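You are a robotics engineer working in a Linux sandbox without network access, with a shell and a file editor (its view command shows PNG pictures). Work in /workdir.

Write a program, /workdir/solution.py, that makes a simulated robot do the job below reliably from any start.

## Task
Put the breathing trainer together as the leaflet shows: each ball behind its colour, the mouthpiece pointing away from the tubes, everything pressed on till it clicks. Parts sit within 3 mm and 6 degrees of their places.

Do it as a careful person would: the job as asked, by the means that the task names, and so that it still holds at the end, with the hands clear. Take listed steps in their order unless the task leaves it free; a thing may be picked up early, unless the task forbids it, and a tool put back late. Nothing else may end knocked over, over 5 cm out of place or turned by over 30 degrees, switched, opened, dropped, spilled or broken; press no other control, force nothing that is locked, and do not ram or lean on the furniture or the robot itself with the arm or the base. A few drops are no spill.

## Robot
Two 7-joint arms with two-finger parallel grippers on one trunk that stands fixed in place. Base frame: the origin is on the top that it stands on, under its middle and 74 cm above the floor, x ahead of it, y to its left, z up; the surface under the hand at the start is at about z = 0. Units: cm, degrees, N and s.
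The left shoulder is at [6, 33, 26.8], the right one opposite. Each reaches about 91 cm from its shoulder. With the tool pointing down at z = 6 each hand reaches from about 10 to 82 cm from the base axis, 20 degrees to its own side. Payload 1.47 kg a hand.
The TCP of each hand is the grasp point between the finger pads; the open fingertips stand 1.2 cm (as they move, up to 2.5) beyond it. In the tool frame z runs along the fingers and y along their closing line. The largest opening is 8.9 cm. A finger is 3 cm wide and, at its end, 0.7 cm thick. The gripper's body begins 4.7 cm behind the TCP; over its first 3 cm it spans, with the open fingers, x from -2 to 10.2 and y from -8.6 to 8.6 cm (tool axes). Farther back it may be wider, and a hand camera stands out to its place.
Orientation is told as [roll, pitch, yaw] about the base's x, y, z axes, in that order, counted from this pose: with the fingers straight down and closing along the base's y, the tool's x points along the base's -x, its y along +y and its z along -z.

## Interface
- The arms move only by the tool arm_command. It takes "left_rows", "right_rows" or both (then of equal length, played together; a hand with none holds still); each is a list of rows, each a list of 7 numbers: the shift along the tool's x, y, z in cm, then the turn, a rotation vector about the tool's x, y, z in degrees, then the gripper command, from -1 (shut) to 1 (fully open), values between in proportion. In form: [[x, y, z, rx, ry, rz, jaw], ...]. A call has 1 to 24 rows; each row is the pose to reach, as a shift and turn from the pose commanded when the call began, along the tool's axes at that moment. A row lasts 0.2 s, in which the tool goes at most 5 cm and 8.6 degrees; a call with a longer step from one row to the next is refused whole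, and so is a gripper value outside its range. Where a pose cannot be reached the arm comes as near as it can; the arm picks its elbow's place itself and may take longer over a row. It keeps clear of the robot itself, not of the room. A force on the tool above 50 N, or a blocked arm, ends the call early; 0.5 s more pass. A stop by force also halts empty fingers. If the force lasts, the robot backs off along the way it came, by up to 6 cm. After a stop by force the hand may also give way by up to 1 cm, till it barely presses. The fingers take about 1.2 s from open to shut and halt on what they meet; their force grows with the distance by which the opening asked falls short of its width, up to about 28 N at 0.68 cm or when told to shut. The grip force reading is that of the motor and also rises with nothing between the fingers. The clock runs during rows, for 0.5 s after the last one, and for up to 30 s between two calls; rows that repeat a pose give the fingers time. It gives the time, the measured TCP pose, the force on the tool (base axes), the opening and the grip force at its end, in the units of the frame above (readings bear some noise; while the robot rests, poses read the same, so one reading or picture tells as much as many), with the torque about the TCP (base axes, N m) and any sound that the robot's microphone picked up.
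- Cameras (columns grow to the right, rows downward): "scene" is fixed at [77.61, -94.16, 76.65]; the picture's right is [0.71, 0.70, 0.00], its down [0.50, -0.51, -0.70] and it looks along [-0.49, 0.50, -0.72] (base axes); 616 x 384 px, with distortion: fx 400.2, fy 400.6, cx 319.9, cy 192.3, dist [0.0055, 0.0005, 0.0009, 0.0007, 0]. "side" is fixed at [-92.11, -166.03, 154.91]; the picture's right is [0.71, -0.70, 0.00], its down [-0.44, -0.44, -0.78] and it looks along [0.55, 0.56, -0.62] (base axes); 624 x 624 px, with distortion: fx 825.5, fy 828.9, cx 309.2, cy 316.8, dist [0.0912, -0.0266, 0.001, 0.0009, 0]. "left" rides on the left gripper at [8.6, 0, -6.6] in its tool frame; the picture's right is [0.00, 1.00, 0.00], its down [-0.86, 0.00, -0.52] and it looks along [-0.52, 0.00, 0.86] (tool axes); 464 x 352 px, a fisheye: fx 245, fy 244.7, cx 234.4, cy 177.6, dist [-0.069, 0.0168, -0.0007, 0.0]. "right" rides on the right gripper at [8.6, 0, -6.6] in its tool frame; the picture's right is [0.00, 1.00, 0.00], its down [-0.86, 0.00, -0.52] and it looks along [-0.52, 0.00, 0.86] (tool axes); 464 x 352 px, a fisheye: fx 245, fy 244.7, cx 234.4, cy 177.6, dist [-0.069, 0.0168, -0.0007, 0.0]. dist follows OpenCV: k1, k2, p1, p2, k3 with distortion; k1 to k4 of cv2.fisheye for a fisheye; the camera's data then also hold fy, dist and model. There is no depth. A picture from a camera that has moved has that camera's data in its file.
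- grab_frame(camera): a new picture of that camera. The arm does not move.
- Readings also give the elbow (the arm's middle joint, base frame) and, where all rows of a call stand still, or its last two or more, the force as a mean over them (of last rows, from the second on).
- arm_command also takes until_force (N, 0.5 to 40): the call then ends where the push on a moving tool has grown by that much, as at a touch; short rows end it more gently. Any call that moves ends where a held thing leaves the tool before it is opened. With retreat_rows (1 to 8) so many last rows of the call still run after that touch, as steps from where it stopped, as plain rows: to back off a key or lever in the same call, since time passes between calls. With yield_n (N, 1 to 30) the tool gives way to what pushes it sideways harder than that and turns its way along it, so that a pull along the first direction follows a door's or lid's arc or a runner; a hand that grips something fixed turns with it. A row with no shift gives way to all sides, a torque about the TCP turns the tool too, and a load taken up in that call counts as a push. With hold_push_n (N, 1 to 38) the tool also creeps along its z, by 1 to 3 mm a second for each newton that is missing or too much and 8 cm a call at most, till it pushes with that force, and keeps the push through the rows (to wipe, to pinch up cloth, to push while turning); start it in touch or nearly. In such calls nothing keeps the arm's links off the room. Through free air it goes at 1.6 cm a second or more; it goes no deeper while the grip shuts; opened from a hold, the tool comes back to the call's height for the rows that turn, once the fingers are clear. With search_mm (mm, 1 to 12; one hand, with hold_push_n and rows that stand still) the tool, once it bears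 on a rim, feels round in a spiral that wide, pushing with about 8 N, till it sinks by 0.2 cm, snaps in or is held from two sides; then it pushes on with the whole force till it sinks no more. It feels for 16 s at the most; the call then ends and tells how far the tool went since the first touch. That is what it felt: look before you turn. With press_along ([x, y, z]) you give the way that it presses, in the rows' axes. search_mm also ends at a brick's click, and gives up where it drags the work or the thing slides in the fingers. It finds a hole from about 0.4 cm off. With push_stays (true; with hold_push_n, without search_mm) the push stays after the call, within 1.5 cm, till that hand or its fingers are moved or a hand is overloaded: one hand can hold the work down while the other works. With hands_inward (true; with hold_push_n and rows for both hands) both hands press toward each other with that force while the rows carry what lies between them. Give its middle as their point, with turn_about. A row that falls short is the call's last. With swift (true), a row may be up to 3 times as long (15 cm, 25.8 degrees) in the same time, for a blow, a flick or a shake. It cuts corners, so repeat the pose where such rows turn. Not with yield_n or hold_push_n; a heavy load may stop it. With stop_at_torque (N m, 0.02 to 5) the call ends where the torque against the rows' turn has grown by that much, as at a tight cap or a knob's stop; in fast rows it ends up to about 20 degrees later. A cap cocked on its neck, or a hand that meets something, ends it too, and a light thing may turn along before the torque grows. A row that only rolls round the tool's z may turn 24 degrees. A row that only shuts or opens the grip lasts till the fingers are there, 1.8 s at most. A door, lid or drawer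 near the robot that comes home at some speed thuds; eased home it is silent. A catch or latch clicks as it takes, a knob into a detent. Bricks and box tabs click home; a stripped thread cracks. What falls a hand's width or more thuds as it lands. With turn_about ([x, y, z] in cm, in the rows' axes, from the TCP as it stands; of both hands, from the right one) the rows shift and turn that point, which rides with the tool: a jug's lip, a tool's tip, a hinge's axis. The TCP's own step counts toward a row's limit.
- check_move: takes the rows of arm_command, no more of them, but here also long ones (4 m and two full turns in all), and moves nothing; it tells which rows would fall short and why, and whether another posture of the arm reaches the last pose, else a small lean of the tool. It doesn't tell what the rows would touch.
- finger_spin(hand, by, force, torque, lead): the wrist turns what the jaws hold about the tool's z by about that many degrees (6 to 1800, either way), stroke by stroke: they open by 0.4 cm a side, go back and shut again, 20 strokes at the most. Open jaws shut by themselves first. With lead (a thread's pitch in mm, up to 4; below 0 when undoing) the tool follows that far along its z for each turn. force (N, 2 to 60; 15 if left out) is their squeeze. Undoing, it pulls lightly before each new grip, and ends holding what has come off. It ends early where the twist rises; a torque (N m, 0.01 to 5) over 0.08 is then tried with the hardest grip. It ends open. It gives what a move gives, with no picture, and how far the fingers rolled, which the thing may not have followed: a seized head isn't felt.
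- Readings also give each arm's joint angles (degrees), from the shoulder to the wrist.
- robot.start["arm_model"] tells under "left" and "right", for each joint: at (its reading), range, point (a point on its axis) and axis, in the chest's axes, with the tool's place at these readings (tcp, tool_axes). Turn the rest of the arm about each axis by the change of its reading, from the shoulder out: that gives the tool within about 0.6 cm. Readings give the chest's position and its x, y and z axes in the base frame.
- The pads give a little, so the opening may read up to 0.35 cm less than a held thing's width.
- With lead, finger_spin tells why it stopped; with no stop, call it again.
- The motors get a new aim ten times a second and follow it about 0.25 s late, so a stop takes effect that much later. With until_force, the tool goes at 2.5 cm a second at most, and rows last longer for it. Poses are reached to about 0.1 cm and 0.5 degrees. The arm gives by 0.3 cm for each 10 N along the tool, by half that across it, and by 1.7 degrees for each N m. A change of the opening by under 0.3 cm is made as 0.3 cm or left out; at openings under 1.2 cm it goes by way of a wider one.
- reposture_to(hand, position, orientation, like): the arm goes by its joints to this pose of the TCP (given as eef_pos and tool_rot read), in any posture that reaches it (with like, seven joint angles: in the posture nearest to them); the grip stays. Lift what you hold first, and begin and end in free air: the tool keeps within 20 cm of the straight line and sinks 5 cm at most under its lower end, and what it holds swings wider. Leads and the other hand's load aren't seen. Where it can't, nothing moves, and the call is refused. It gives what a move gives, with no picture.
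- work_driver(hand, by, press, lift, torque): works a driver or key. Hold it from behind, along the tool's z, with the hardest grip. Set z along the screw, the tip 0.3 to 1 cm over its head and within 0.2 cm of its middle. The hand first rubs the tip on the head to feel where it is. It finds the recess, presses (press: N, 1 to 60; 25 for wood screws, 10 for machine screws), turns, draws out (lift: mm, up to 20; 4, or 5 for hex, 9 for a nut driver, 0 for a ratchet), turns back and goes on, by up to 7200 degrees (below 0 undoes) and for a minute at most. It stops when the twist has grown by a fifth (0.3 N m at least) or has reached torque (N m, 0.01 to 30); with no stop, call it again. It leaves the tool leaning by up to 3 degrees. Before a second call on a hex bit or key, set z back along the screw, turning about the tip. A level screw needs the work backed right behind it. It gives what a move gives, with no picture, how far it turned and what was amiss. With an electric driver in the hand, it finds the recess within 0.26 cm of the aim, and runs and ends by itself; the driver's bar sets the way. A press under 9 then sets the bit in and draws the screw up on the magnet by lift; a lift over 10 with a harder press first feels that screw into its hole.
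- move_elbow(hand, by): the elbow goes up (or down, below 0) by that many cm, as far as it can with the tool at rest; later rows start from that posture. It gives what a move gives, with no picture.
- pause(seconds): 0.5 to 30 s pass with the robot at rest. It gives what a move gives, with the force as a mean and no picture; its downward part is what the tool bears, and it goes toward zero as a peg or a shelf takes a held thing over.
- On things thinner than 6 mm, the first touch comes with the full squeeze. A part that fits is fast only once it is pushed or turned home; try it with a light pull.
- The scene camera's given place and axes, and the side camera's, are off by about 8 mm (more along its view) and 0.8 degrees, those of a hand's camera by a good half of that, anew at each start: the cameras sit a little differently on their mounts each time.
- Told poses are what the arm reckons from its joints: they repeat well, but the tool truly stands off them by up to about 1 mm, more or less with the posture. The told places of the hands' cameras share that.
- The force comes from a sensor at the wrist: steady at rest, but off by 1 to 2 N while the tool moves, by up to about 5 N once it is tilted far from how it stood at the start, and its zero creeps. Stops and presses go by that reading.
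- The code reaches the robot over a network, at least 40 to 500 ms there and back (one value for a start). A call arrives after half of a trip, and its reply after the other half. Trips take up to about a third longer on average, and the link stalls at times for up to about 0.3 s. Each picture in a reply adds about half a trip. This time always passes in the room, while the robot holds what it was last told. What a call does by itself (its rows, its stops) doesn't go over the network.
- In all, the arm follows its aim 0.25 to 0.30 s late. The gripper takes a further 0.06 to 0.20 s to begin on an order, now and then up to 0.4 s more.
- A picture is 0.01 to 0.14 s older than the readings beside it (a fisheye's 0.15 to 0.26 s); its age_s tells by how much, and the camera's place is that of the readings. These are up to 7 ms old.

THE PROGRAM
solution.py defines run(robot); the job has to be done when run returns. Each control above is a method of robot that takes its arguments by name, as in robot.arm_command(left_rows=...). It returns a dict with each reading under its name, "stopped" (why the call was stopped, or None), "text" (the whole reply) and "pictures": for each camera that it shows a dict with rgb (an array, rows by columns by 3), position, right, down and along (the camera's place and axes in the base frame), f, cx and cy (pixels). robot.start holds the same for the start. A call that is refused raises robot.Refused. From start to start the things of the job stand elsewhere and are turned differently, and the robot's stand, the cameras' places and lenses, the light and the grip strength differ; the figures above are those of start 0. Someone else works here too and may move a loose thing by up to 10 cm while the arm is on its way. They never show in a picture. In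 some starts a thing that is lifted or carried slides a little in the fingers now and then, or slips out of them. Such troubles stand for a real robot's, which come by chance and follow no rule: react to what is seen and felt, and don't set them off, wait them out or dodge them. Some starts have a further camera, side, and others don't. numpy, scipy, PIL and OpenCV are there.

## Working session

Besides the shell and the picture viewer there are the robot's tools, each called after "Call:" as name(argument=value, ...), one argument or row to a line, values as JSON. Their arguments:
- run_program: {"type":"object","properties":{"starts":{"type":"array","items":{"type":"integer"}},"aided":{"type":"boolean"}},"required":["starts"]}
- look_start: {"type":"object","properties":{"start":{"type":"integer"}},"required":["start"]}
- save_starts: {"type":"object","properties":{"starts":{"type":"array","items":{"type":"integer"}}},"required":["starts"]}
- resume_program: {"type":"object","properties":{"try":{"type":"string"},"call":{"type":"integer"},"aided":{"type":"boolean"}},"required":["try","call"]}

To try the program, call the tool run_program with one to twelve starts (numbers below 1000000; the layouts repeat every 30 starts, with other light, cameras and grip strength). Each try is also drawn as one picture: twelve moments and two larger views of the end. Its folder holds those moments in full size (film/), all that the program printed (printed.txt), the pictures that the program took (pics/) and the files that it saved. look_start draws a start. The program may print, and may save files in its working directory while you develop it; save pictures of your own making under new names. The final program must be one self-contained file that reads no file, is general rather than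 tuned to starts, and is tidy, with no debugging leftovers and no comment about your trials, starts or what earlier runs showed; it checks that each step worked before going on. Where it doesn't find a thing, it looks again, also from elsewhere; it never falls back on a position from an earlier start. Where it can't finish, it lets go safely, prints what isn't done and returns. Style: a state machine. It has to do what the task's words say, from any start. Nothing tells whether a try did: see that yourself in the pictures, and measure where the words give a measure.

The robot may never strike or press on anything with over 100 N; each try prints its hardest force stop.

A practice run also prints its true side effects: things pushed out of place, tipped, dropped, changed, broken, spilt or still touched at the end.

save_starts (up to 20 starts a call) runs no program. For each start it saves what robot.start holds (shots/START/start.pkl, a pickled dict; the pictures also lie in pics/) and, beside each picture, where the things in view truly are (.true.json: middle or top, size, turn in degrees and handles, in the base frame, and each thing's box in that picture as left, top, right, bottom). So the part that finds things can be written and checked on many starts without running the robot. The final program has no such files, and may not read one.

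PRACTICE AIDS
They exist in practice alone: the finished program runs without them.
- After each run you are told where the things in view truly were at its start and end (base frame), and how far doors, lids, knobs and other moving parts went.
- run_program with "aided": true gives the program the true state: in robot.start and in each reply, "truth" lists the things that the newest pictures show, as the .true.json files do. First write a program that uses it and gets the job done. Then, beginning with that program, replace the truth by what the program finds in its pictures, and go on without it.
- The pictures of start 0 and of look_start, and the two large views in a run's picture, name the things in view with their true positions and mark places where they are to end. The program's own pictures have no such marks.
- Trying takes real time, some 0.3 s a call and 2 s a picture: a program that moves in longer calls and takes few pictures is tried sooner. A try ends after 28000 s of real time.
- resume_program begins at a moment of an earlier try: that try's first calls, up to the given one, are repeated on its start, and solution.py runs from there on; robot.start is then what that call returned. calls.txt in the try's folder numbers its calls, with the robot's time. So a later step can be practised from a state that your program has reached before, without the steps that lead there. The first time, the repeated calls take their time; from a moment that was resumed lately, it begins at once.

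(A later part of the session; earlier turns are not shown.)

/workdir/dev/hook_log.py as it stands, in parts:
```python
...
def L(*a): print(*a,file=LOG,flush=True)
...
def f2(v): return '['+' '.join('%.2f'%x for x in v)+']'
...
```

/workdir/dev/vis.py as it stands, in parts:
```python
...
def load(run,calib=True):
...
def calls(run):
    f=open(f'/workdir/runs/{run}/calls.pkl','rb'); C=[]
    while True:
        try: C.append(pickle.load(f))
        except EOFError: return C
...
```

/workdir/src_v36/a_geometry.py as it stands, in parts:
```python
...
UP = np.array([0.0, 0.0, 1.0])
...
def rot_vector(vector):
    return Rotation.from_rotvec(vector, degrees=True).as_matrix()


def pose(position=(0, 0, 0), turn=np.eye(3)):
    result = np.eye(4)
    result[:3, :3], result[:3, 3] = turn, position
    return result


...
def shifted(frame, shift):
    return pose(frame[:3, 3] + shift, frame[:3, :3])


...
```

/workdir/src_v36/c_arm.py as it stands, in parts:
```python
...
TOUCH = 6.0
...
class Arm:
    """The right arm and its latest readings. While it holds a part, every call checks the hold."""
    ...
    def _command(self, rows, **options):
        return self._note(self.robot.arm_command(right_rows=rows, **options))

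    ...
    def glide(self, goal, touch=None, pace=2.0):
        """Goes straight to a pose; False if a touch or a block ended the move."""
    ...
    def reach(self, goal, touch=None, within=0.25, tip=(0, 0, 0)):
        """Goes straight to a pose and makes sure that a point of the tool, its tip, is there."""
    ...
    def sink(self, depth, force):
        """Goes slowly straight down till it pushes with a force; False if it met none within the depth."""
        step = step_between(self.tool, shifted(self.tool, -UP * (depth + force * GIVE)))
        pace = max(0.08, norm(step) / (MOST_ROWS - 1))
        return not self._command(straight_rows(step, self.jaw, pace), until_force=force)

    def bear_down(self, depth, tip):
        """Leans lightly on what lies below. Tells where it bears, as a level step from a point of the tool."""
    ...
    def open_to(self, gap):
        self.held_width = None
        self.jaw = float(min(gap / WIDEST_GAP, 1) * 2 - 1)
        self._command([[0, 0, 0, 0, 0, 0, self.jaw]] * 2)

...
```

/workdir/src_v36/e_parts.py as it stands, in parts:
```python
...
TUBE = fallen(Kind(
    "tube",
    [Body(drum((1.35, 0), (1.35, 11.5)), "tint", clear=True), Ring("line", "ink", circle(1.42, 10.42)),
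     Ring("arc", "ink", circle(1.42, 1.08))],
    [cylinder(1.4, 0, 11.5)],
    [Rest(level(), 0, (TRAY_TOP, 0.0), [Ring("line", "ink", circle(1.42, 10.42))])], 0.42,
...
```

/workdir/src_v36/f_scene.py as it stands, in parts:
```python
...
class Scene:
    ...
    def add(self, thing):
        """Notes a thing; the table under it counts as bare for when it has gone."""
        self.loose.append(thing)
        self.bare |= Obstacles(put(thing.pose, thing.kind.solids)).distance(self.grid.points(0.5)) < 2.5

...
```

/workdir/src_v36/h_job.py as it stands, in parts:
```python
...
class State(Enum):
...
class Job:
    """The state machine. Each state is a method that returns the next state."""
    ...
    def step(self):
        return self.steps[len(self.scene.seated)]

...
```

View /workdir/runs/037_start31/film.png

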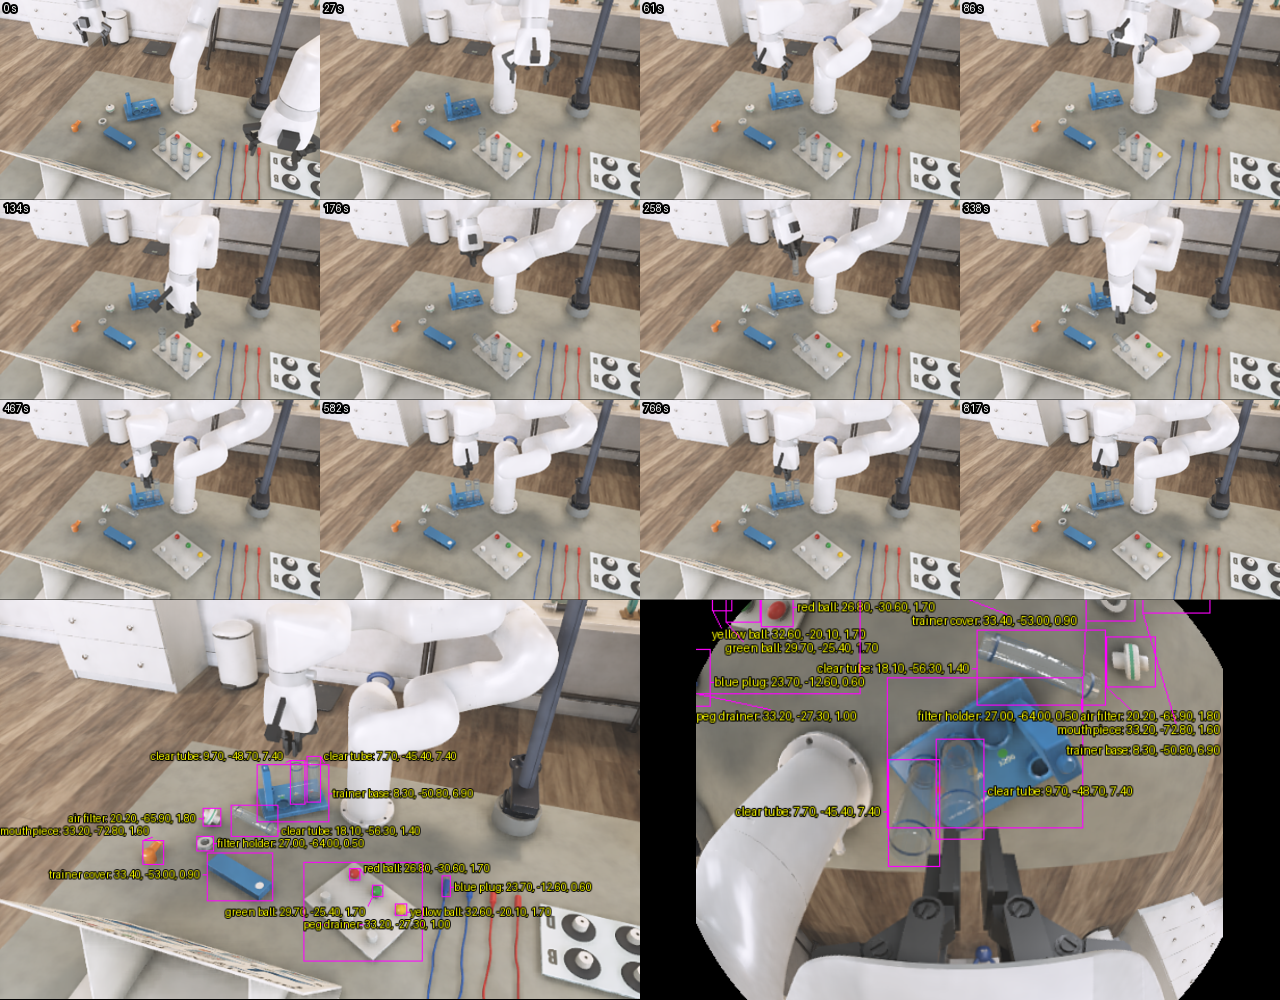

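```bash
cd /workdir; cat > /tmp/h2.py <<'E'
import pickle,re,sys
f=open(sys.argv[1],'rb'); pickle.load(f); n=0
rs=[tuple(map(int,a.split('-'))) for a in sys.argv[2:]]
while True:
    try: name,kw,r=pickle.load(f)
    except EOFError: break
    n+=1
    if isinstance(r,dict) and any(a<=n<=b for a,b in rs) and name=='arm_command':
        rows=kw['right_rows']
        print(n,len(rows),[round(x,2) for x in rows[-1][:6]],kw.get('until_force'),'|',r['right_eef_pos'],r['right_tool_rot'],r['right_ft_force'],r['right_torque'],(r.get('stopped') or '')[:110], re.findall('heard:.*',r.get('text','')))
E
python3 /tmp/h2.py runs/037_start31/calls.pkl 155-161 232-240 315-317; grep -l PUSH_HOME runs/*/log.txt
```

```text
155 1 [0.29, 0.01, 0.6, -0.32, 0.1, -0.05] 6.0 | [7.63, -45.78, 13.81] [0.7, -21.8, 62.2] [-0.4, 0.0, 0.5] [-0.04, -0.05, -0.03]  []
156 24 [0.76, -0.02, 1.9, 0.0, -0.0, -0.0] 2.5 | [7.59, -45.84, 12.93] [0.7, -21.7, 62.2] [-0.5, -0.1, 0.5] [-0.08, -0.05, -0.03] stopped in row 12 (right hand): the force on the tool changed by as much as was asked; the commanded pose now  []
157 1 [0.12, -0.0, 0.3, 0.0, -0.0, 0.0] None | [7.59, -45.8, 12.61] [0.5, -21.6, 62.2] [-0.3, -0.9, 0.8] [-0.12, -0.07, -0.02]  []
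158 1 [0.11, -0.0, 0.29, 0.0, 0.0, 0.0] None | [7.58, -45.85, 12.49] [0.6, -21.8, 62.2] [-0.4, 0.7, 6.5] [0.05, -0.07, -0.01]  []
159 1 [0.03, -0.0, 0.07, 0.0, 0.0, -0.0] None | [7.58, -45.85, 12.49] [0.6, -21.8, 62.2] [-0.4, 0.8, 6.3] [0.0, -0.07, -0.02]  []
160 1 [0.03, -0.0, 0.08, 0.0, 0.0, -0.0] None | [7.6, -45.88, 12.49] [0.7, -21.8, 62.1] [-0.9, 1.3, 8.9] [0.04, 0.02, -0.02]  []
161 12 [0.34, -0.01, 0.84, -0.0, -0.0, 0.0] 13.1 | [7.54, -45.89, 12.42] [0.5, -21.8, 62.3] [-1.2, 2.3, 3.0] [-0.12, -0.14, -0.02] stopped in row 8 (right hand): the force on the tool changed by as much as was asked; the commanded pose now l ['heard: snap']
232 1 [0.16, 0.04, 0.62, 0.03, 0.1, 0.13] 6.0 | [9.83, -48.93, 13.77] [0.0, -11.2, 123.1] [0.1, 0.0, 0.0] [-0.02, 0.02, 0.01]  []
233 24 [0.39, -0.0, 1.98, 0.0, 0.0, 0.0] 2.5 | [9.81, -48.95, 12.89] [0.0, -11.3, 123.1] [-0.5, 0.0, 0.9] [-0.01, 0.03, 0.01] stopped in row 12 (right hand): the force on the tool changed by as much as was asked; the commanded pose now  []
234 1 [0.06, 0.0, 0.28, 0.0, -0.0, 0.0] None | [9.78, -48.94, 12.67] [0.0, -11.3, 123.1] [0.0, -0.2, 0.2] [0.04, 0.05, 0.02]  []
235 1 [0.06, 0.0, 0.31, 0.0, -0.0, 0.0] None | [9.87, -48.93, 12.34] [0.1, -11.3, 123.1] [-0.5, 0.0, 0.6] [-0.05, 0.09, 0.02]  []
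236 1 [0.06, -0.0, 0.29, -0.0, -0.0, -0.0] None | [9.86, -48.98, 12.34] [-0.1, -11.5, 123.1] [-1.5, 2.1, 8.4] [0.18, 0.09, 0.03]  []
237 11 [0.17, 0.0, 0.81, 0.0, 0.0, 0.0] 13.6 | [9.91, -49.21, 12.34] [0.1, -10.8, 123.0] [-0.2, 0.1, 0.9] [0.03, 0.01, 0.01] stopped in row 11 (right hand): the force on the tool changed by as much as was asked; the commanded pose now  []
240 18 [0.26, -0.0, 1.35, 0.0, -0.0, 0.0] 24.5 | [10.02, -49.38, 12.34] [0.1, -10.7, 123.0] [0.1, -0.4, 1.2] [-0.07, -0.02, 0.01] stopped in row 14 (right hand): the force on the tool changed by as much as was asked; the commanded pose now  []
316 7 [0.04, -0.04, 13.67, 0.1, 0.2, 0.25] 6.0 | [9.75, -48.65, 16.89] [0.0, 0.3, -0.3] [-0.2, 0.0, 0.6] [-0.01, -0.03, 0.01]  []
317 24 [-0.02, -0.0, 3.15, -0.0, -0.0, -0.0] 30 | [9.85, -49.14, 15.57] [-1.2, 0.1, -0.3] [0.2, -0.4, 1.7] [-0.01, 0.01, 0.0] stopped in row 24 (right hand): the force on the tool changed by as much as was asked; the commanded pose now  []
runs/027_start124/log.txt
runs/037_start31/log.txt
```

```bash
cd /workdir; grep -n -B32 -A12 -m1 PUSH_HOME runs/027_start124/log.txt | cut -c1-170; cat dev/hook_topple.py
```

```text
141-CARRY call 242 t 421.9 cpu 35
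142-   hold same 1.00 err [0.24 -0.08 0.02] dyaw 0.4 tilt 0.1/0 n 244
143-ALIGN call 245 t 427.5 cpu 35
144-   hold same 0.91 err [0.07 0.04 -0.02] dyaw -0.3 tilt 0.1/0 n 247
145-   track base True 1.00/72 1.00/72 err [0.12 0.04 -0.05] dyaw -0.4
146-   hold same 0.94 err [0.11 -0.04 -0.02] dyaw -0.4 tilt 0.3/0 n 250
147-   track base True 0.99/69 0.99/141 0.99/141 err [0.11 0.03 -0.05] dyaw -0.4
148-FEEL call 250 t None cpu 35
149-   bear 0 short [0.09 -0.07 0.59] cop [1.80 0.46] F [-1.5, 0.3, 7.8]  n 254
150-   feel 26 short [-0.54 -0.15 0.14] went ['[-0.56, -0.08, -0.44]'] ['heard: pop, pop']  t 456.5 n 255
151-PRESS_ON call 255 t 456.5 cpu 35
152-   sink True [0.29 19.90] short [-0.51 -0.19 0.10] F [0.1, 1.6, 2.4] [] n 256
153-SQUARE_UP call 256 t 459.8 cpu 35
154-   hold (1, 0.72) 0.96/78 saw [-0.01 -0.00 -0.06 0.00 -0.73 0.00]  gap 4.0 err [0.05 -0.04 0.08] dyaw 0.4 tilt 1.2/0 n 258
155-   track base True 0.98/71 0.98/71 err [0.13 0.08 -0.05] dyaw 0.0
156-   off_seat [-0.23 -0.06 0.10 0.70 1.10 -0.55]
157-PRESS_ON call 258 t None cpu 36
158-   sink True [0.25 27.20] short [-0.13 -0.13 0.12] F [-0.3, 1.7, 2.1] [] n 259
159-SQUARE_UP call 259 t 465.6 cpu 36
160-   hold (1, 0.69) 0.97/78 saw [-0.00 -0.00 -0.06 0.00 -0.71 0.00]  gap 4.0 err [0.08 -0.06 0.06] dyaw -0.6 tilt 1.2/0 n 261
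161-   track base True 0.94/71 0.94/71 err [0.07 0.06 -0.05] dyaw -0.2
162-   off_seat [-0.20 -0.07 0.12 0.70 1.00 -0.34]
163-PRESS_ON call 261 t None cpu 36
164-   sink True [0.27 32.40] short [-0.19 -0.14 0.09] F [1.2, 1.3, 1.3] [] n 262
165-SQUARE_UP call 262 t 472.1 cpu 36
166-   hold (1, 0.65) 0.97/78 saw [-0.00 -0.00 -0.08 0.00 -0.69 0.00]  gap 4.0 err [0.06 0.01 0.10] dyaw 0.2 tilt 1.1/0 n 264
167-   track base True 0.98/71 0.98/71 err [0.06 0.03 -0.05] dyaw -0.5
168-   off_seat [-0.27 -0.08 0.11 0.80 0.80 -0.40]
169-PRESS_ON call 264 t None cpu 36
170-CHECK call 266 t 476.9 cpu 36
171-   track base True 0.83/176 0.83/176 err [0.07 0.09 -0.05] dyaw 0.0
172-   inseat cover True 1.00/130 [-0.05 -0.03 0.09 -1.76 -0.00 -0.50] err [0.12 0.06 -0.11] dyaw 0.5 tilt 1.8/0
173:PUSH_HOME call 269 t None cpu 36
174-   sink True [1.65 36.00] short [21.97 -48.69 16.91] F [0.6, 1.1, 2.7] [] n 273
175-   !! Trouble the cover did not click home | call 274 tool [21.82 -48.57 18.26] gap 0.0 None [0.2, 0.1, -0.2]
176-RECOVER call 274 t 494.3 cpu 36
177-CHOOSE call 274 t 494.3 cpu 36
178-CHECK call 274 t 494.3 cpu 36
179-   track base True 0.83/177 0.83/177 err [0.05 0.05 -0.05] dyaw 0.2
180-   inseat cover True 1.00/130 [-0.02 0.02 0.07 -1.36 -0.03 -0.33] err [0.11 0.08 -0.13] dyaw -0.2 tilt 1.4/0
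181-PUSH_HOME call 277 t None cpu 37
182-   sink True [1.65 36.00] short [22.04 -48.69 16.90] F [-0.4, 0.8, 3.1] [] n 281
183-   !! Trouble the cover did not click home | call 282 tool [21.91 -48.65 18.29] gap 0.0 None [0.8, 0.4, -0.2]
184-RECOVER call 282 t 510.2 cpu 37
185-CHOOSE call 282 t 510.2 cpu 37
# practice only: lets parts go tilted, so that they land in any state; pulls one tube loose
TOPPLE=('tube','cover','filter','mouthpiece')
_rise=Job.rise; DROPPED=set(); RNG=np.random.default_rng(int(time.time()*1000)%100000)
def rise_and_drop(s):
    kind=s.steps and len(s.scene.seated)<len(s.steps) and s.step.kind
    if sys._getframe(1).f_code.co_name=='pick' and s.plan.thing.kind is not BASE and kind.name not in DROPPED and kind.name in TOPPLE:
        DROPPED.add(kind.name); h=RNG.uniform(5,9)+3*(kind is COVER); L('   DROP',kind.name,'%.0f'%h,f2(s.plan.thing.centre))
        s.arm.glide(shifted(s.arm.tool,UP*h)); w=s.arm.held_width; back=s.arm.tool
        turn={'tube':(0,RNG.choice([-1,1])*14,0),'cover':(RNG.choice([-1,1])*38,0,0)}.get(kind.name,(RNG.normal()*12,RNG.normal()*12,0))
        s.arm.glide(s.arm.tool@pose(turn=rot_vector(turn)),TOUCH)
        s.arm.open_to(w+2.5); s.arm.glide(back,TOUCH); s.arm.jaw=-1.0; s.arm.held_width=w; s.arm._command([[0,0,0,0,0,0,-1.0]]*2)
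    _rise(s)
Job.rise=rise_and_drop
_let=Job.let_go
def let_and_pop(s):
    if s.plan.to_seat and len(s.scene.seated)==2 and 'pop' not in DROPPED and s.arm.clicked:
        DROPPED.add('pop'); s.arm.popped=True
    _let(s)
Job.let_go=let_and_pop
```

```bash
cd /workdir; cat > /tmp/h3.py <<'E'
import pickle,re,sys,glob
for d in ['035_start32','035_start46','035_start49','036_start31','037_start101','037_start69','037_start31']:
    f=open('runs/%s/calls.pkl'%d,'rb'); s=pickle.load(f); last=None
    while True:
        try: name,kw,r=pickle.load(f)
        except EOFError: break
        if isinstance(r,dict) and name=='grab_frame' and r.get('truth'):
            T=[t for t in r['truth'] if t['name']=='clear tube' and abs(t['centre'][2]-7.4)<.15 and t['tilt']>170]
            B=[t for t in r['truth'] if t['name']=='trainer base']
            if T and B: last=(T,B[0],[ (t['centre'],t['tilt']) for t in r['truth'] if t['name']=='clear tube'])
    if last:
        import numpy as np
        T,B,A=last
        for t in T:
            v=np.subtract(t['centre'],B['centre'])[:2]; a=np.radians(B['yaw'])
            print(d,'socket x %.1f'%(v@[np.cos(a),np.sin(a)]),'yaw',t['yaw'],'base',B['yaw'],'rel %.0f'%((t['yaw']-B['yaw']+180)%360-180),t['centre'][2],t['tilt'],A)
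print(T[0])
E
python3 /tmp/h3.py
```

```text
035_start32 socket x 2.7 yaw 159.0 base 7.0 rel 152 7.4 180 [([23.0, -7.8, 7.4], 0), ([19.2, -8.3, 7.4], 0), ([26.8, -7.3, 7.4], 180)]
035_start46 socket x 2.6 yaw 133.0 base 1.0 rel 132 7.4 180 [([11.1, -60.5, 7.4], 0), ([7.3, -60.5, 7.4], 0), ([14.9, -60.4, 7.4], 180)]
035_start49 socket x 2.8 yaw 2.0 base 151.0 rel -149 7.4 180 [([8.3, -65.6, 7.4], 0), ([11.7, -67.5, 7.4], 0), ([5.0, -63.8, 7.4], 180)]
036_start31 socket x 2.7 yaw -42.0 base -56.0 rel 14 7.4 180 [([16.8, -48.0, 7.4], 0), ([14.7, -44.9, 7.4], 0), ([19.0, -51.2, 7.4], 180)]
037_start101 socket x 2.8 yaw 9.0 base -6.0 rel 15 7.4 180 [([26.1, -43.8, 7.4], 0), ([22.3, -43.4, 7.4], 0), ([29.9, -44.2, 7.4], 180)]
037_start69 socket x 2.7 yaw -74.0 base 85.0 rel -159 7.4 180 [([20.4, -32.8, 7.4], 0), ([20.1, -36.6, 7.4], 0), ([20.8, -29.0, 7.4], 180)]
037_start31 socket x -1.1 yaw -120.0 base -57.0 rel -63 7.4 180 [([7.7, -45.4, 7.4], 0), ([18.1, -56.3, 1.4], 90), ([9.7, -48.6, 7.4], 180)]
{'name': 'clear tube', 'centre': [9.7, -48.6, 7.4], 'size': [2.8, 2.8, 11.5], 'yaw': -120.0, 'tilt': 180, 'foot_top_z': [1.6, 13.1]}
```

```bash
cd /workdir; cat dev/build.py; cat > dev/hook_socket.py <<'E'
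def run(robot):
    arm=Arm(robot); arm.jaw=-1.0
    a=np.radians(-57); along=np.array([np.cos(a),np.sin(a),0])
    T0=arm.tool; T0=shifted(T0,np.array([9.85,-48.94,14.2])-T0[:3,3])
    def attempt(name,T):
        arm.reach(shifted(T,UP*1.0)); arm.clicked=False
        for off in [(0,0),(.12,0),(-.12,0),(0,.12),(0,-.12),(.15,.15),(-.15,-.15),(.15,-.15),(-.15,.15)]:
            arm.reach(shifted(T,(*off,-0.5)),within=0.08)
            arm.bear_down(1.9,np.zeros(3)); print(name,off,arm.tool[:3,3].round(2),arm.force,arm.clicked)
            if arm.tool[2,3]<12.65: break
            arm.glide(shifted(arm.tool,UP*0.8))
        arm.sink(0.15,16); print(name,'pressed',arm.tool[:3,3].round(2),arm.force,arm.clicked)
        arm.glide(shifted(arm.tool,UP*2.5)); print('popped',arm.popped,arm.force)
        return arm.clicked
    if not attempt('socket3',shifted(T0,along*3.8)):
        c=np.array([9.7,-48.6,0])
        attempt('spun',pose(c)@pose(turn=rot_vector((0,0,-35)))@pose(-c)@T0)
E
python3 dev/build.py socket
```

```text
import sys,glob
def source(hooks=()):
    s=''.join(open(f).read() for f in sorted(glob.glob('/workdir/src/*.py')))
    for h in hooks: s+='\n'+open(f'/workdir/dev/hook_{h}.py').read()
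    return s
if __name__=='__main__':
    out='/workdir/solution.py'
    open(out,'w').write(source(sys.argv[1:]).rstrip()+'\n')
```

Call:
resume_program(
  try="037_start31",
  call=230,
  aided=true,
)

```text
start 31: the program ran to its end; ended at 432 s after 8 calls; force stops 0; side effects: breath tube3 is still touched; picture: runs/038_start31/film.png
truly, at the start (base frame, cm): trainer base middle [15.2, -50.3, 6.9], turned -56.0 degrees; red ball middle [26.8, -30.6, 1.7], turned 151.0 degrees; yellow ball middle [32.6, -20.1, 1.7], turned 151.0 degrees; green ball middle [29.7, -25.4, 1.7], turned 151.0 degrees; clear tube middle [39.6, -24.0, 6.4], turned 151.0 degrees; clear tube middle [36.7, -29.3, 6.4], turned 151.0 degrees; clear tube middle [33.8, -34.5, 6.4], turned 151.0 degrees; trainer cover middle [33.4, -53.0, 0.9], turned 72.0 degrees; air filter middle [19.8, -63.8, 1.9], turned 168.0 degrees; mouthpiece middle [33.2, -72.8, 1.6], turned -99.0 degrees; red lead middle [38.4, -1.3, 0.2]; blue lead middle [38.5, -10.3, 0.2]; lead chart middle [59.1, 16.0, 8.9], turned -90.0 degrees; filter holder middle [27.0, -64.0, 0.5], turned -90.0 degrees; red plug middle [23.7, -3.6, 0.6], turned -90.0 degrees; red plug middle [23.7, 1.0, 0.6], turned -90.0 degrees
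truly, at the end (base frame, cm): trainer base middle [8.3, -51.0, 9.4], turned -57.0 degrees; red ball middle [26.8, -30.6, 1.7], turned 151.0 degrees; yellow ball middle [32.6, -20.1, 1.7], turned 151.0 degrees; green ball middle [29.7, -25.4, 1.7], turned 151.0 degrees; clear tube middle [7.7, -45.6, 9.9], turned 19.0 degrees; clear tube middle [18.1, -56.3, 1.4], turned 163.0 degrees; clear tube middle [11.8, -52.0, 9.8], turned 101.0 degrees; trainer cover middle [33.4, -53.0, 0.9], turned 72.0 degrees; air filter middle [20.2, -65.9, 1.8], turned 176.0 degrees; mouthpiece middle [33.2, -72.8, 1.6], turned -99.0 degrees; filter holder middle [27.0, -64.0, 0.5], turned -90.0 degrees; peg drainer middle [33.2, -27.3, 1.0], turned -119.0 degrees; blue plug middle [23.7, -12.6, 0.6], turned -90.0 degrees
socket3 (0, 0) [ 11.92 -52.17  12.47] [-0.9  1.5  8.2] False
socket3 pressed [ 11.93 -52.18  12.37] [-1.2  0.3  2.4] True
popped False [-0.2 -0.3 -2. ]
```

```bash
cd /workdir; cat > dev/hook_flip.py <<'E'
# practice only: topples the second tube, and ends after the tubes
_rise=Job.rise; DROPPED=set(); RNG=np.random.default_rng(int(time.time()*1000)%100000)
def rise_and_drop(s):
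    kind=s.steps and len(s.scene.seated)<len(s.steps) and s.step.kind
    if sys._getframe(1).f_code.co_name=='pick' and s.plan.thing.kind is TUBE and not DROPPED and len(s.scene.seated)==1:
        DROPPED.add(kind.name); h=RNG.uniform(5,9); L('   DROP',kind.name,'%.0f'%h,f2(s.plan.thing.centre))
        s.arm.glide(shifted(s.arm.tool,UP*h)); w=s.arm.held_width; back=s.arm.tool
        s.arm.glide(s.arm.tool@pose(turn=rot_vector((0,RNG.choice([-1,1])*14,0))),TOUCH)
        s.arm.open_to(w+2.5); s.arm.glide(back,TOUCH); s.arm.jaw=-1.0; s.arm.held_width=w; s.arm._command([[0,0,0,0,0,0,-1.0]]*2)
    _rise(s)
Job.rise=rise_and_drop
_choose=Job.choose
Job.choose=lambda s: State.DONE if len(s.scene.seated)==3 else _choose(s)
Job.push_home=lambda s: print('NO CLICK') or State.DONE
E
python3 dev/build.py log flip; cat src/g_plan.py
```

```text
# ---------------------------------------------------------------- planning

WAY_ROOM = 2.0
VIEW_CHANGES = ((0, 0), (5, 0), (10, 0), (16, 0), (8, 22), (16, 22))
LEANS = (0, 11, -11, 22, -22, 31, -31, 40, -40, -52, -58)
HANDY_LEAN = 35
MOST_LEAN = 62
MOST_SLIDE = 0.9
OPENING = 1.6
RELEASE = 1.0
SLACK = 0.2
REGRASP_COST = 3.0
HOPELESS = 9
NUDGE = 6.0
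SHUT = Grip(None, None, 0.0, 0.0)
ENTERED = 0.3


def room_at(joints, balls, obstacles):
    tool = link_poses(joints)[7]
    return min(hand_room([tool], balls, obstacles)[0], arm_room(joints, balls, obstacles))


def swing_is_clear(start, end, balls, obstacles):
    """Whether the straight way in joint space stays near the straight line and clear of everything."""
    postures = np.linspace(start, end, int(abs(end - start).max() / 4) + 4)
    tools = np.array([link_poses(joints)[7] for joints in postures])
    track = tools[:, :3, 3]
    if norm(track - np.linspace(track[0], track[-1], len(track)), axis=1).max() > 17:
        return False
    if track[:, 2].min() < min(track[0, 2], track[-1, 2]) - 3:
        return False
    room = np.minimum(hand_room(tools, balls, obstacles), [arm_room(q, balls, obstacles) for q in postures])
    return room.min() > min(WAY_ROOM, room[0], room[-1]) - 0.2


def way_stations(start, goal, spares):
    """Postures to go by when the direct swing is not clear: some plain ones, and spare ones strewn round them."""
    def above(joints):
        return posture(shifted(link_poses(joints)[7], 10 * UP))

    def raised(joints):
        heading = bearing(link_poses(joints)[7][:3, 3] - SHOULDER)
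        return np.r_[heading, RAISED_JOINTS, np.clip(joints[6] + heading - joints[0] - joints[2], -160, 160)]

    first, last = raised(start), raised(goal)
    plain = [q for q in (above(goal), last, (first + last) / 2, first, above(start)) if q is not None]
    chance = np.random.default_rng(spares)
    strewn = chance.choice([start, goal, *plain], spares) + chance.normal(0, (18, 14, 0, 14, 8, 14, 25), (spares, 7))
    return plain + list(strewn.clip(JOINT_LOW + 8, JOINT_HIGH - 8))


def find_way(start, goal, stations, is_clear):
    """The fewest stations, and then the goal, with a clear swing to each from the one before; empty if none."""
    ways = [[start]]
    for way in ways:
        if is_clear(way[-1], goal):
            return way[1:] + [goal]
        reached = [is_clear(way[-1], station) for station in stations]
        ways += [way + [station] for station in compress(stations, reached)]
        stations = list(compress(stations, np.logical_not(reached)))
    return []


def stood_off(tool, balls):
    """The nearest pose at this height with the room to the robot's own body that it needs for a swing."""
    for far in range(6):
        tools = [shifted(tool, step) for step in circle(far, count=12)]
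        room = hand_room(tools, balls, Obstacles(ROBOT_SOLIDS))
        if room.max() > WAY_ROOM and posture(tools[room.argmax()]) is not None:
            return tools[room.argmax()]
    return tool


def travel(arm, goal, balls, obstacles):
    """Takes the arm to a posture. Close to the robot's own body the hand goes in straight lines."""
    tool = link_poses(goal)[7]
    leaving, arriving = stood_off(arm.tool, balls), stood_off(tool, balls)
    if apart(leaving, arm.tool):
        arm.glide(leaving, TOUCH)
    swing_over(arm, posture(arriving) if apart(arriving, tool) else goal, balls, obstacles)
    if apart(arriving, tool):
        arm.glide(tool, TOUCH)


def swing_over(arm, goal, balls, obstacles):
    """Swings the arm to a posture, by as few stations as keep it clear."""
    refused = []

    def is_clear(start, end):
        untried = all(abs(np.r_[start, end] - swing).max() > 4 for swing in refused)
        return untried and swing_is_clear(start, end, balls, obstacles)

    for spares in (0, 0, 40, 120):
        stations = [q for q in way_stations(arm.joints, goal, spares) if room_at(q, balls, obstacles) > WAY_ROOM]
        for station in find_way(arm.joints, goal, stations, is_clear):
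            if not arm.swing(station):
                refused.append(np.r_[arm.joints, station])
                break
            if station is goal:
                return
    raise NoWay("there is no clear way for the arm")


def view_pose(target, heading, distance, slant):
    """The tool pose from which the camera sees a point, clear above the fingers in its picture."""
    turn = tool_turn(heading, slant - 23)
    eye = target + rot_z(heading) @ rot_y(slant) @ UP * distance
    return pose(eye - turn @ CAMERA[:3, 3], turn)


def view_postures(target, heading, distance, slant, balls, obstacles):
    """The clear postures for looking at a point from about that heading, the best first."""
    options = []
    for (farther, flatter), aside in product(VIEW_CHANGES, range(-180, 180, 15)):
        joints = posture(view_pose(target, heading + aside, distance + farther, slant + flatter))
        if joints is not None and room_at(joints, balls, obstacles) > WAY_ROOM:
            options.append((abs(aside) / 40 + farther / 4 + flatter / 5 + strain(joints), joints))
    return [joints for _, joints in sorted(options, key=lambda option: option[0])]


# A visit: the hand swings to the hover posture, goes straight down to the tool pose, and comes back up.
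# part is the pose of the part that is taken or left there.
Visit = namedtuple("Visit", "tool part hover cost")
Route = namedtuple("Route", "kind grip pick place cost")
Plan = namedtuple("Plan", "thing route to_seat")


def slides(lean, sink, height):
    """How far off the pads' middle to take a point so that their low corner stays less than a height under it."""
    if not lean:
        return 0.0, 0.6, -0.6
    angle = np.radians(abs(lean))
    least = PAD_HALF_WIDTH + (sink * np.cos(angle) - height) / np.sin(angle)
    return [-np.sign(lean) * slide for slide in (max(least, 0), max(least, 0) + 0.4, -0.8) if least <= slide < MOST_SLIDE]


def grasps(kind, frame):
    """(cost, grip, tool pose) for each way to take a part with a level closing line, the plainest first."""
    options, solids = [], put(frame, kind.solids)
    part, bottom = Obstacles(solids), max(skin(solids)[:, 2].min(), 0)
    for rank, grip in enumerate(kind.grips):
        axis = UP if kind.form == "ball" else frame[:3, 2]
        closing = np.cross(axis, UP) if grip.closing is None else frame[:3, :3] @ grip.closing
        if abs(closing[2]) > 0.2:
            continue
        headings = np.arange(0, 360, 15) if norm(closing) < 0.2 else bearing(closing) + np.array([90, -90])
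        contact = apply(frame, grip.point)
        for lean in LEANS:
            for heading, slide in product(headings, slides(lean, grip.sink, contact[2] - bottom - 0.16)):
                tool = pose(contact, tool_turn(heading, lean)) @ pose((slide, 0, grip.sink - tip_reach(grip.width)))
                if hand_room([tool], hand_balls(grip.width + OPENING), part)[0] > -SLACK:
                    options.append((min(rank, 2) + abs(lean) / 25 + 1.5 * abs(slide), grip, tool))
    return sorted(options, key=lambda option: option[0])


def laden(gap, kind, hold):
    """Balls that fill the hand together with what it holds."""
    points = skin(put(hold, kind.solids))
    return np.vstack([hand_balls(gap), np.c_[points, np.zeros(len(points)), np.full(len(points), 0.2)]])


def rise_for(tool, balls, height):
    """How far a tool must rise for the hand and its load to pass over that height."""
    return height + 1.5 - (apply(tool, balls[:, :3])[:, 2] - balls[:, 3]).min()


def carry_height(kind):
    return 3.5 if kind.name == BASE.name else TALLEST


def plan_visit(tool, kind, frame, grip, opening, obstacles, slack=0.0):
    """The visit to a tool pose, or None if the hand or the arm lacks more room for it than the slack."""
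    fingers = np.vstack([hand_balls(grip.width), hand_balls(grip.width + opening)])
    if between(tool[:3, 2], -UP) > MOST_LEAN or hand_room([tool], fingers, obstacles)[0] < -slack:
        return None
    rise = max(rise_for(tool, laden(grip.width, kind, inv(tool) @ frame), carry_height(kind)),
               rise_for(tool, fingers, TALLEST), 3.5)
    postures = [posture(shifted(tool, UP * z)) for z in (-0.5, rise / 2, rise)]
    if any(joints is None for joints in postures) or abs(np.diff(postures, axis=0)).max() > 45:
        return None
    tools = [shifted(tool, UP * z) for z in np.linspace(0, rise, 9)]
    room = min(hand_room(tools, fingers, obstacles).min(), *(arm_room(joints, fingers, obstacles) for joints in postures))
    if room < -slack or hand_room(tools, fingers, KEEP_OUT).min() < 0.1:
        return None
    return Visit(tool, frame, postures[-1], strain(np.array(postures)).max() + 2 * max(1 - room, 0) ** 2)


def like_poses(kind, goal, hold):
    """The poses in which a held part fills the same place as at the goal."""
    spins = range(0, 360, 15)
    if kind.form == "ball":
        return [pose(goal[:3, 3], tool_turn(spin, lean) @ hold[:3, :3]) for spin in spins for lean in LEANS[:3]]
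    return [goal @ level(yaw=spin) for spin in spins] if kind.form == "round" else [goal]


def shun(tool, failed):
    """The extra cost of a tool pose that is like some that have failed."""
    return 3 * sum(norm(step_between(tool, other) * (3, 3, 3, 1, 1, 1)) < 25 for other in failed)


def plan_place(kind, grip, hold, goal, obstacles, slack=0.0, failed=()):
    """The best visit that brings a held part to a goal, or None."""
    visits = (plan_visit(frame @ inv(hold), kind, frame, grip, RELEASE, obstacles, slack)
              for frame in like_poses(kind, goal, hold))
    return cheapest(visit._replace(cost=visit.cost + (between(visit.tool[:3, 2], -UP) / 30) ** 2
                                   + shun(visit.tool, failed)) for visit in visits if visit)


def plan_picks(kind, frame, obstacles, failed=(), slack=0.0):
    """The best pick for each different hold, as routes without a place. Picks like the failed ones are shunned."""
    best = {}
    for cost, grip, tool in grasps(kind, frame):
        first_column = {"ball": 3, "round": 2}.get(kind.form, 0)
        likeness = (*grip.point, grip.width, *(inv(tool) @ frame)[:3, first_column:].round(1).flat)
        pick = plan_visit(tool, kind, frame, grip, OPENING, obstacles, slack)
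        if pick and shun(tool, failed) < HOPELESS:
            cost += pick.cost + shun(tool, failed)
            if likeness not in best or cost < best[likeness].cost:
                best[likeness] = Route(kind, grip, pick, None, cost)
    return sorted(best.values(), key=lambda route: route.cost)


def plan_route(picks, goal, obstacles):
    """The best way to go on from one of the picks to a goal, or None."""
    best = None
    for route in picks:
        if best and route.cost >= best.cost:
            break
        place = plan_place(route.kind, route.grip, inv(route.pick.tool) @ route.pick.part, goal, obstacles)
        if place and (not best or route.cost + place.cost < best.cost):
            best = route._replace(place=place, cost=route.cost + place.cost)
    return best


def first_grip(kind):
    return kind._replace(grips=kind.grips[:1])


def plan_seating(picks, goal, obstacles):
    return plan_route([route for route in picks if route.grip is route.kind.grips[0]], goal, obstacles)


def can_grip(kind, frame, opening, obstacles, most_lean=MOST_LEAN):
    return any(plan_visit(tool, kind, frame, grip, opening, obstacles) for _, grip, tool in grasps(kind, frame)
               if between(tool[:3, 2], -UP) < most_lean)


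def free_poses(scene, kind, near, without=None, rest=None):
    """Poses on bare table for a part, the handiest first; upright, if no other rest is given."""
    grid, clearance, rest = scene.grid, scene.clearance(without), rest or kind.rests[0]
    outline = np.unique(skin(put(rest.pose, kind.solids))[:, :2].round(), axis=0)
    spots = grid.points()[::4, ::4, :2][clearance[::4, ::4] > 3]
    handiness = (abs(norm(spots - SHOULDER[:2], axis=1) - 30) / 8 + norm(spots - near[:2], axis=1) / 15
                 + (18 - spots[:, 0]).clip(0) / 6)
    options = []
    for yaw in range(0, 360, 30) if rest.period else (0,):
        room = grid.sample(clearance, spots[:, None] + outline @ rot_z(yaw)[:2, :2].T).min(axis=1)
        costs = handiness + (5 - room).clip(0) / 1.5
        options += [(cost, *spot, yaw) for cost, spot in zip(costs[room > 1], spots[room > 1])]
    return [level(x, y, 0, yaw) @ rest.pose for _, x, y, yaw in sorted(options)]


def plan_parking(scene, hold, near):
    """The visit that puts a held part down on some bare table."""
    obstacles = Obstacles(scene.solids())
    for spot in free_poses(scene, hold.kind, near)[:96]:
        visit = plan_place(hold.kind, hold.grip, hold.pose, spot, obstacles, SLACK)
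        if visit:
            return visit
    return None


def plan_push(kind, frame, obstacles):
    """The visit that sets the shut fingertips on the top of a part, or None."""
    top = apply(frame, UP * skin(kind.solids)[:, 2].max())
    tools = (pose(top + UP * (0.6 + 0.015 * lean), tool_turn(heading, lean)) @ level(z=-tip_reach(0))
             for lean in (0, 11, 22, 31) for heading in range(0, 360, 15))
    visits = (plan_visit(tool, kind, frame, SHUT, 0.0, obstacles) for tool in tools)
    return cheapest(visit._replace(cost=visit.cost + between(visit.tool[:3, 2], -UP) / 8) for visit in visits if visit)


def plan_nudge(scene, thing):
    """The route by which the shut fingers push a low part along the table to where it has more room, or None."""
    kind, points = thing.kind, skin(put(thing.pose, thing.kind.solids))
    if points[:, 2].min() > TRAY_TOP / 2 or points[:, 2].max() > TALLEST / 3:
        return None
    obstacles = Obstacles(scene.solids()), Obstacles(scene.solids(thing))
    middle, ways = points.mean(axis=0) * (1, 1, 0), circle(1, count=36)
    room = scene.grid.sample(scene.clearance(thing), middle + ways[:, None] * np.linspace(0, NUDGE, 3)[:, None])
    gains = room.mean(axis=1) - room[:, 0]
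    for way, lean, side in product(ways[np.argsort(-gains)[:(gains > 0).sum()]], LEANS[:9], (90, -90)):
        behind, height = ((points - middle) @ way).min() - 1.4, 0.3 + PAD_HALF_WIDTH * np.sin(np.radians(abs(lean)))
        tool = pose(middle + behind * way + height * UP, tool_turn(bearing(way) + side, lean)) @ level(z=-tip_reach(0))
        visits = [plan_visit(shifted(tool, way * far), kind, shifted(thing.pose, way * far), SHUT, 0.0,
                             obstacles[far > 0]) for far in np.linspace(0, NUDGE, 4).tolist()]
        if all(visits):
            return Route(kind, SHUT, visits[0], visits[-1], 0.0)
    return None


def plan_regrasp(scene, thing, picks, goal):
    """The route to a rest from which a new hold can bring a part to the goal, or a step nearer to that."""
    kind, obstacles = thing.kind, Obstacles(scene.solids(thing))
    ranks = [rest is rest_of(kind, thing.pose) for rest in kind.rests].index(True) + 1
    spots = [free_poses(scene, kind, thing.centre, thing, rest) for rest in kind.rests[:ranks]]

    def ways(picks, ranks, turns):
        """The routes to the first few rests from which there is a way onward, with the cost of that."""
        for rank in range(ranks if picks else 0):
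            for number, spot in enumerate(spots[rank][:turns if kind.rests[rank].period else turns // 8]):
                route = plan_route(picks, spot, obstacles)
                if route and onward(rank, number):
                    yield route._replace(cost=route.cost + onward(rank, number).cost + REGRASP_COST)

    @lru_cache(maxsize=None)
    def onward(rank, number):
        if rank:
            return next(ways(plan_picks(kind, spots[rank][number], obstacles), rank, 16), None)
        return plan_seating(plan_picks(first_grip(kind), spots[0][number], obstacles), goal, obstacles)

    return cheapest(ways(picks, ranks, 96), 5)


def cheapest(options, count=None):
    return min(islice(options, count), key=lambda option: option.cost, default=None)


def assembly(steps):
    """The base and the parts of some steps, as one part."""
    solids = BASE.solids + [solid for step in steps for solid in put(step.seat, step.kind.solids)]
    covered = [step for step in steps if step.kind is COVER]
    grips = [grip._replace(point=apply(step.seat, grip.point)) for step in covered for grip in COVER.grips[:1]]
    return BASE._replace(solids=solids, grips=grips or BASE.grips)


def is_roomy(scene, frame, steps, margin):
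    """Whether the hand has room for all steps that are left, with the base at this pose."""
    fixed = [solid._replace(radius=solid.radius + margin) for solid in ROBOT_SOLIDS + scene.stands]
    return all(can_grip(first_grip(step.kind), frame @ step.release, RELEASE,
                        Obstacles(fixed + put(frame, assembly(steps[:number]).solids)), HANDY_LEAN)
               for number, step in reversed(list(enumerate(steps))) if number >= len(scene.seated))


def plan_base_move(scene, base, thing, steps, failed):
    """The route that brings the base to where the rest of the job, and the next part, can be got at."""
    kind, obstacles, bystanders = assembly(scene.seated), Obstacles(scene.solids(base)), scene.solids(base, thing)
    if not plan_picks(thing.kind, thing.pose, Obstacles(bystanders), failed):
        return None
    picks = plan_picks(kind, base.pose, obstacles, failed)
    for spot in free_poses(scene, kind, base.centre, base)[:300]:
        route = plan_route(picks, spot, obstacles)
        if route and is_roomy(scene, spot, steps, 2.5) and can_grip(
                thing.kind, thing.pose, OPENING, Obstacles(bystanders + put(spot, kind.solids))):
            return route
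    return None


def plan_next(scene, thing, steps, failed):
    """What to move next, by which route, and whether that ends in the part's seat; None if nothing helps."""
    base = scene.of_kind(BASE)[0]
    goal = base.pose @ steps[len(scene.seated)].release
    obstacles = Obstacles(scene.solids(thing))
    easy_picks = plan_picks(thing.kind, thing.pose, obstacles, failed)

    def move_base():
        route = plan_base_move(scene, base, thing, steps, failed)
        return route and Plan(base, route, False)

    def move_part(picks):
        route = plan_seating(picks, goal, obstacles)
        detour = None if route and thing.is_upright else plan_regrasp(scene, thing, picks, goal)
        return Plan(thing, detour, False) if detour else route and Plan(thing, route, True)

    def nudge():
        route = plan_nudge(scene, thing)
        return route and Plan(thing, route, False)

    if easy_picks and is_roomy(scene, base.pose, steps, 1.0):
        return move_part(easy_picks) or move_base()
    return move_base() or move_part(easy_picks or plan_picks(thing.kind, thing.pose, obstacles, failed, SLACK)) or nudge()


# A touch on a seat's rim: where the part was, how high it stood, and the way toward the opening that was felt.
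Probe = namedtuple("Probe", "place height toward")


def next_probe(probes):
    """Where the seat's opening most likely is, as a level step from where it was seen."""
    cells = Grid((-0.8, -0.8), (0.81, 0.81), 0.02).points()[..., :2]
    belief = (1 + (norm(cells, axis=2) / 0.25) ** 2) ** -2
    for probe in probes:
        dip = max(other.height for other in probes) - probe.height
        distance = norm(cells - probe.place, axis=2)
        if dip < ENTERED:
            belief *= 1.02 - np.exp(-(distance / 0.09) ** 4)
            belief *= np.exp(0.7 * unit(cells - probe.place) @ probe.toward / max(norm(probe.toward), 1))
        if dip > 0.08:
            belief *= 0.2 + np.exp(-(distance / 0.2) ** 2)
    return cells.reshape(-1, 2)[ndimage.gaussian_filter(belief, 3).argmax()]
```

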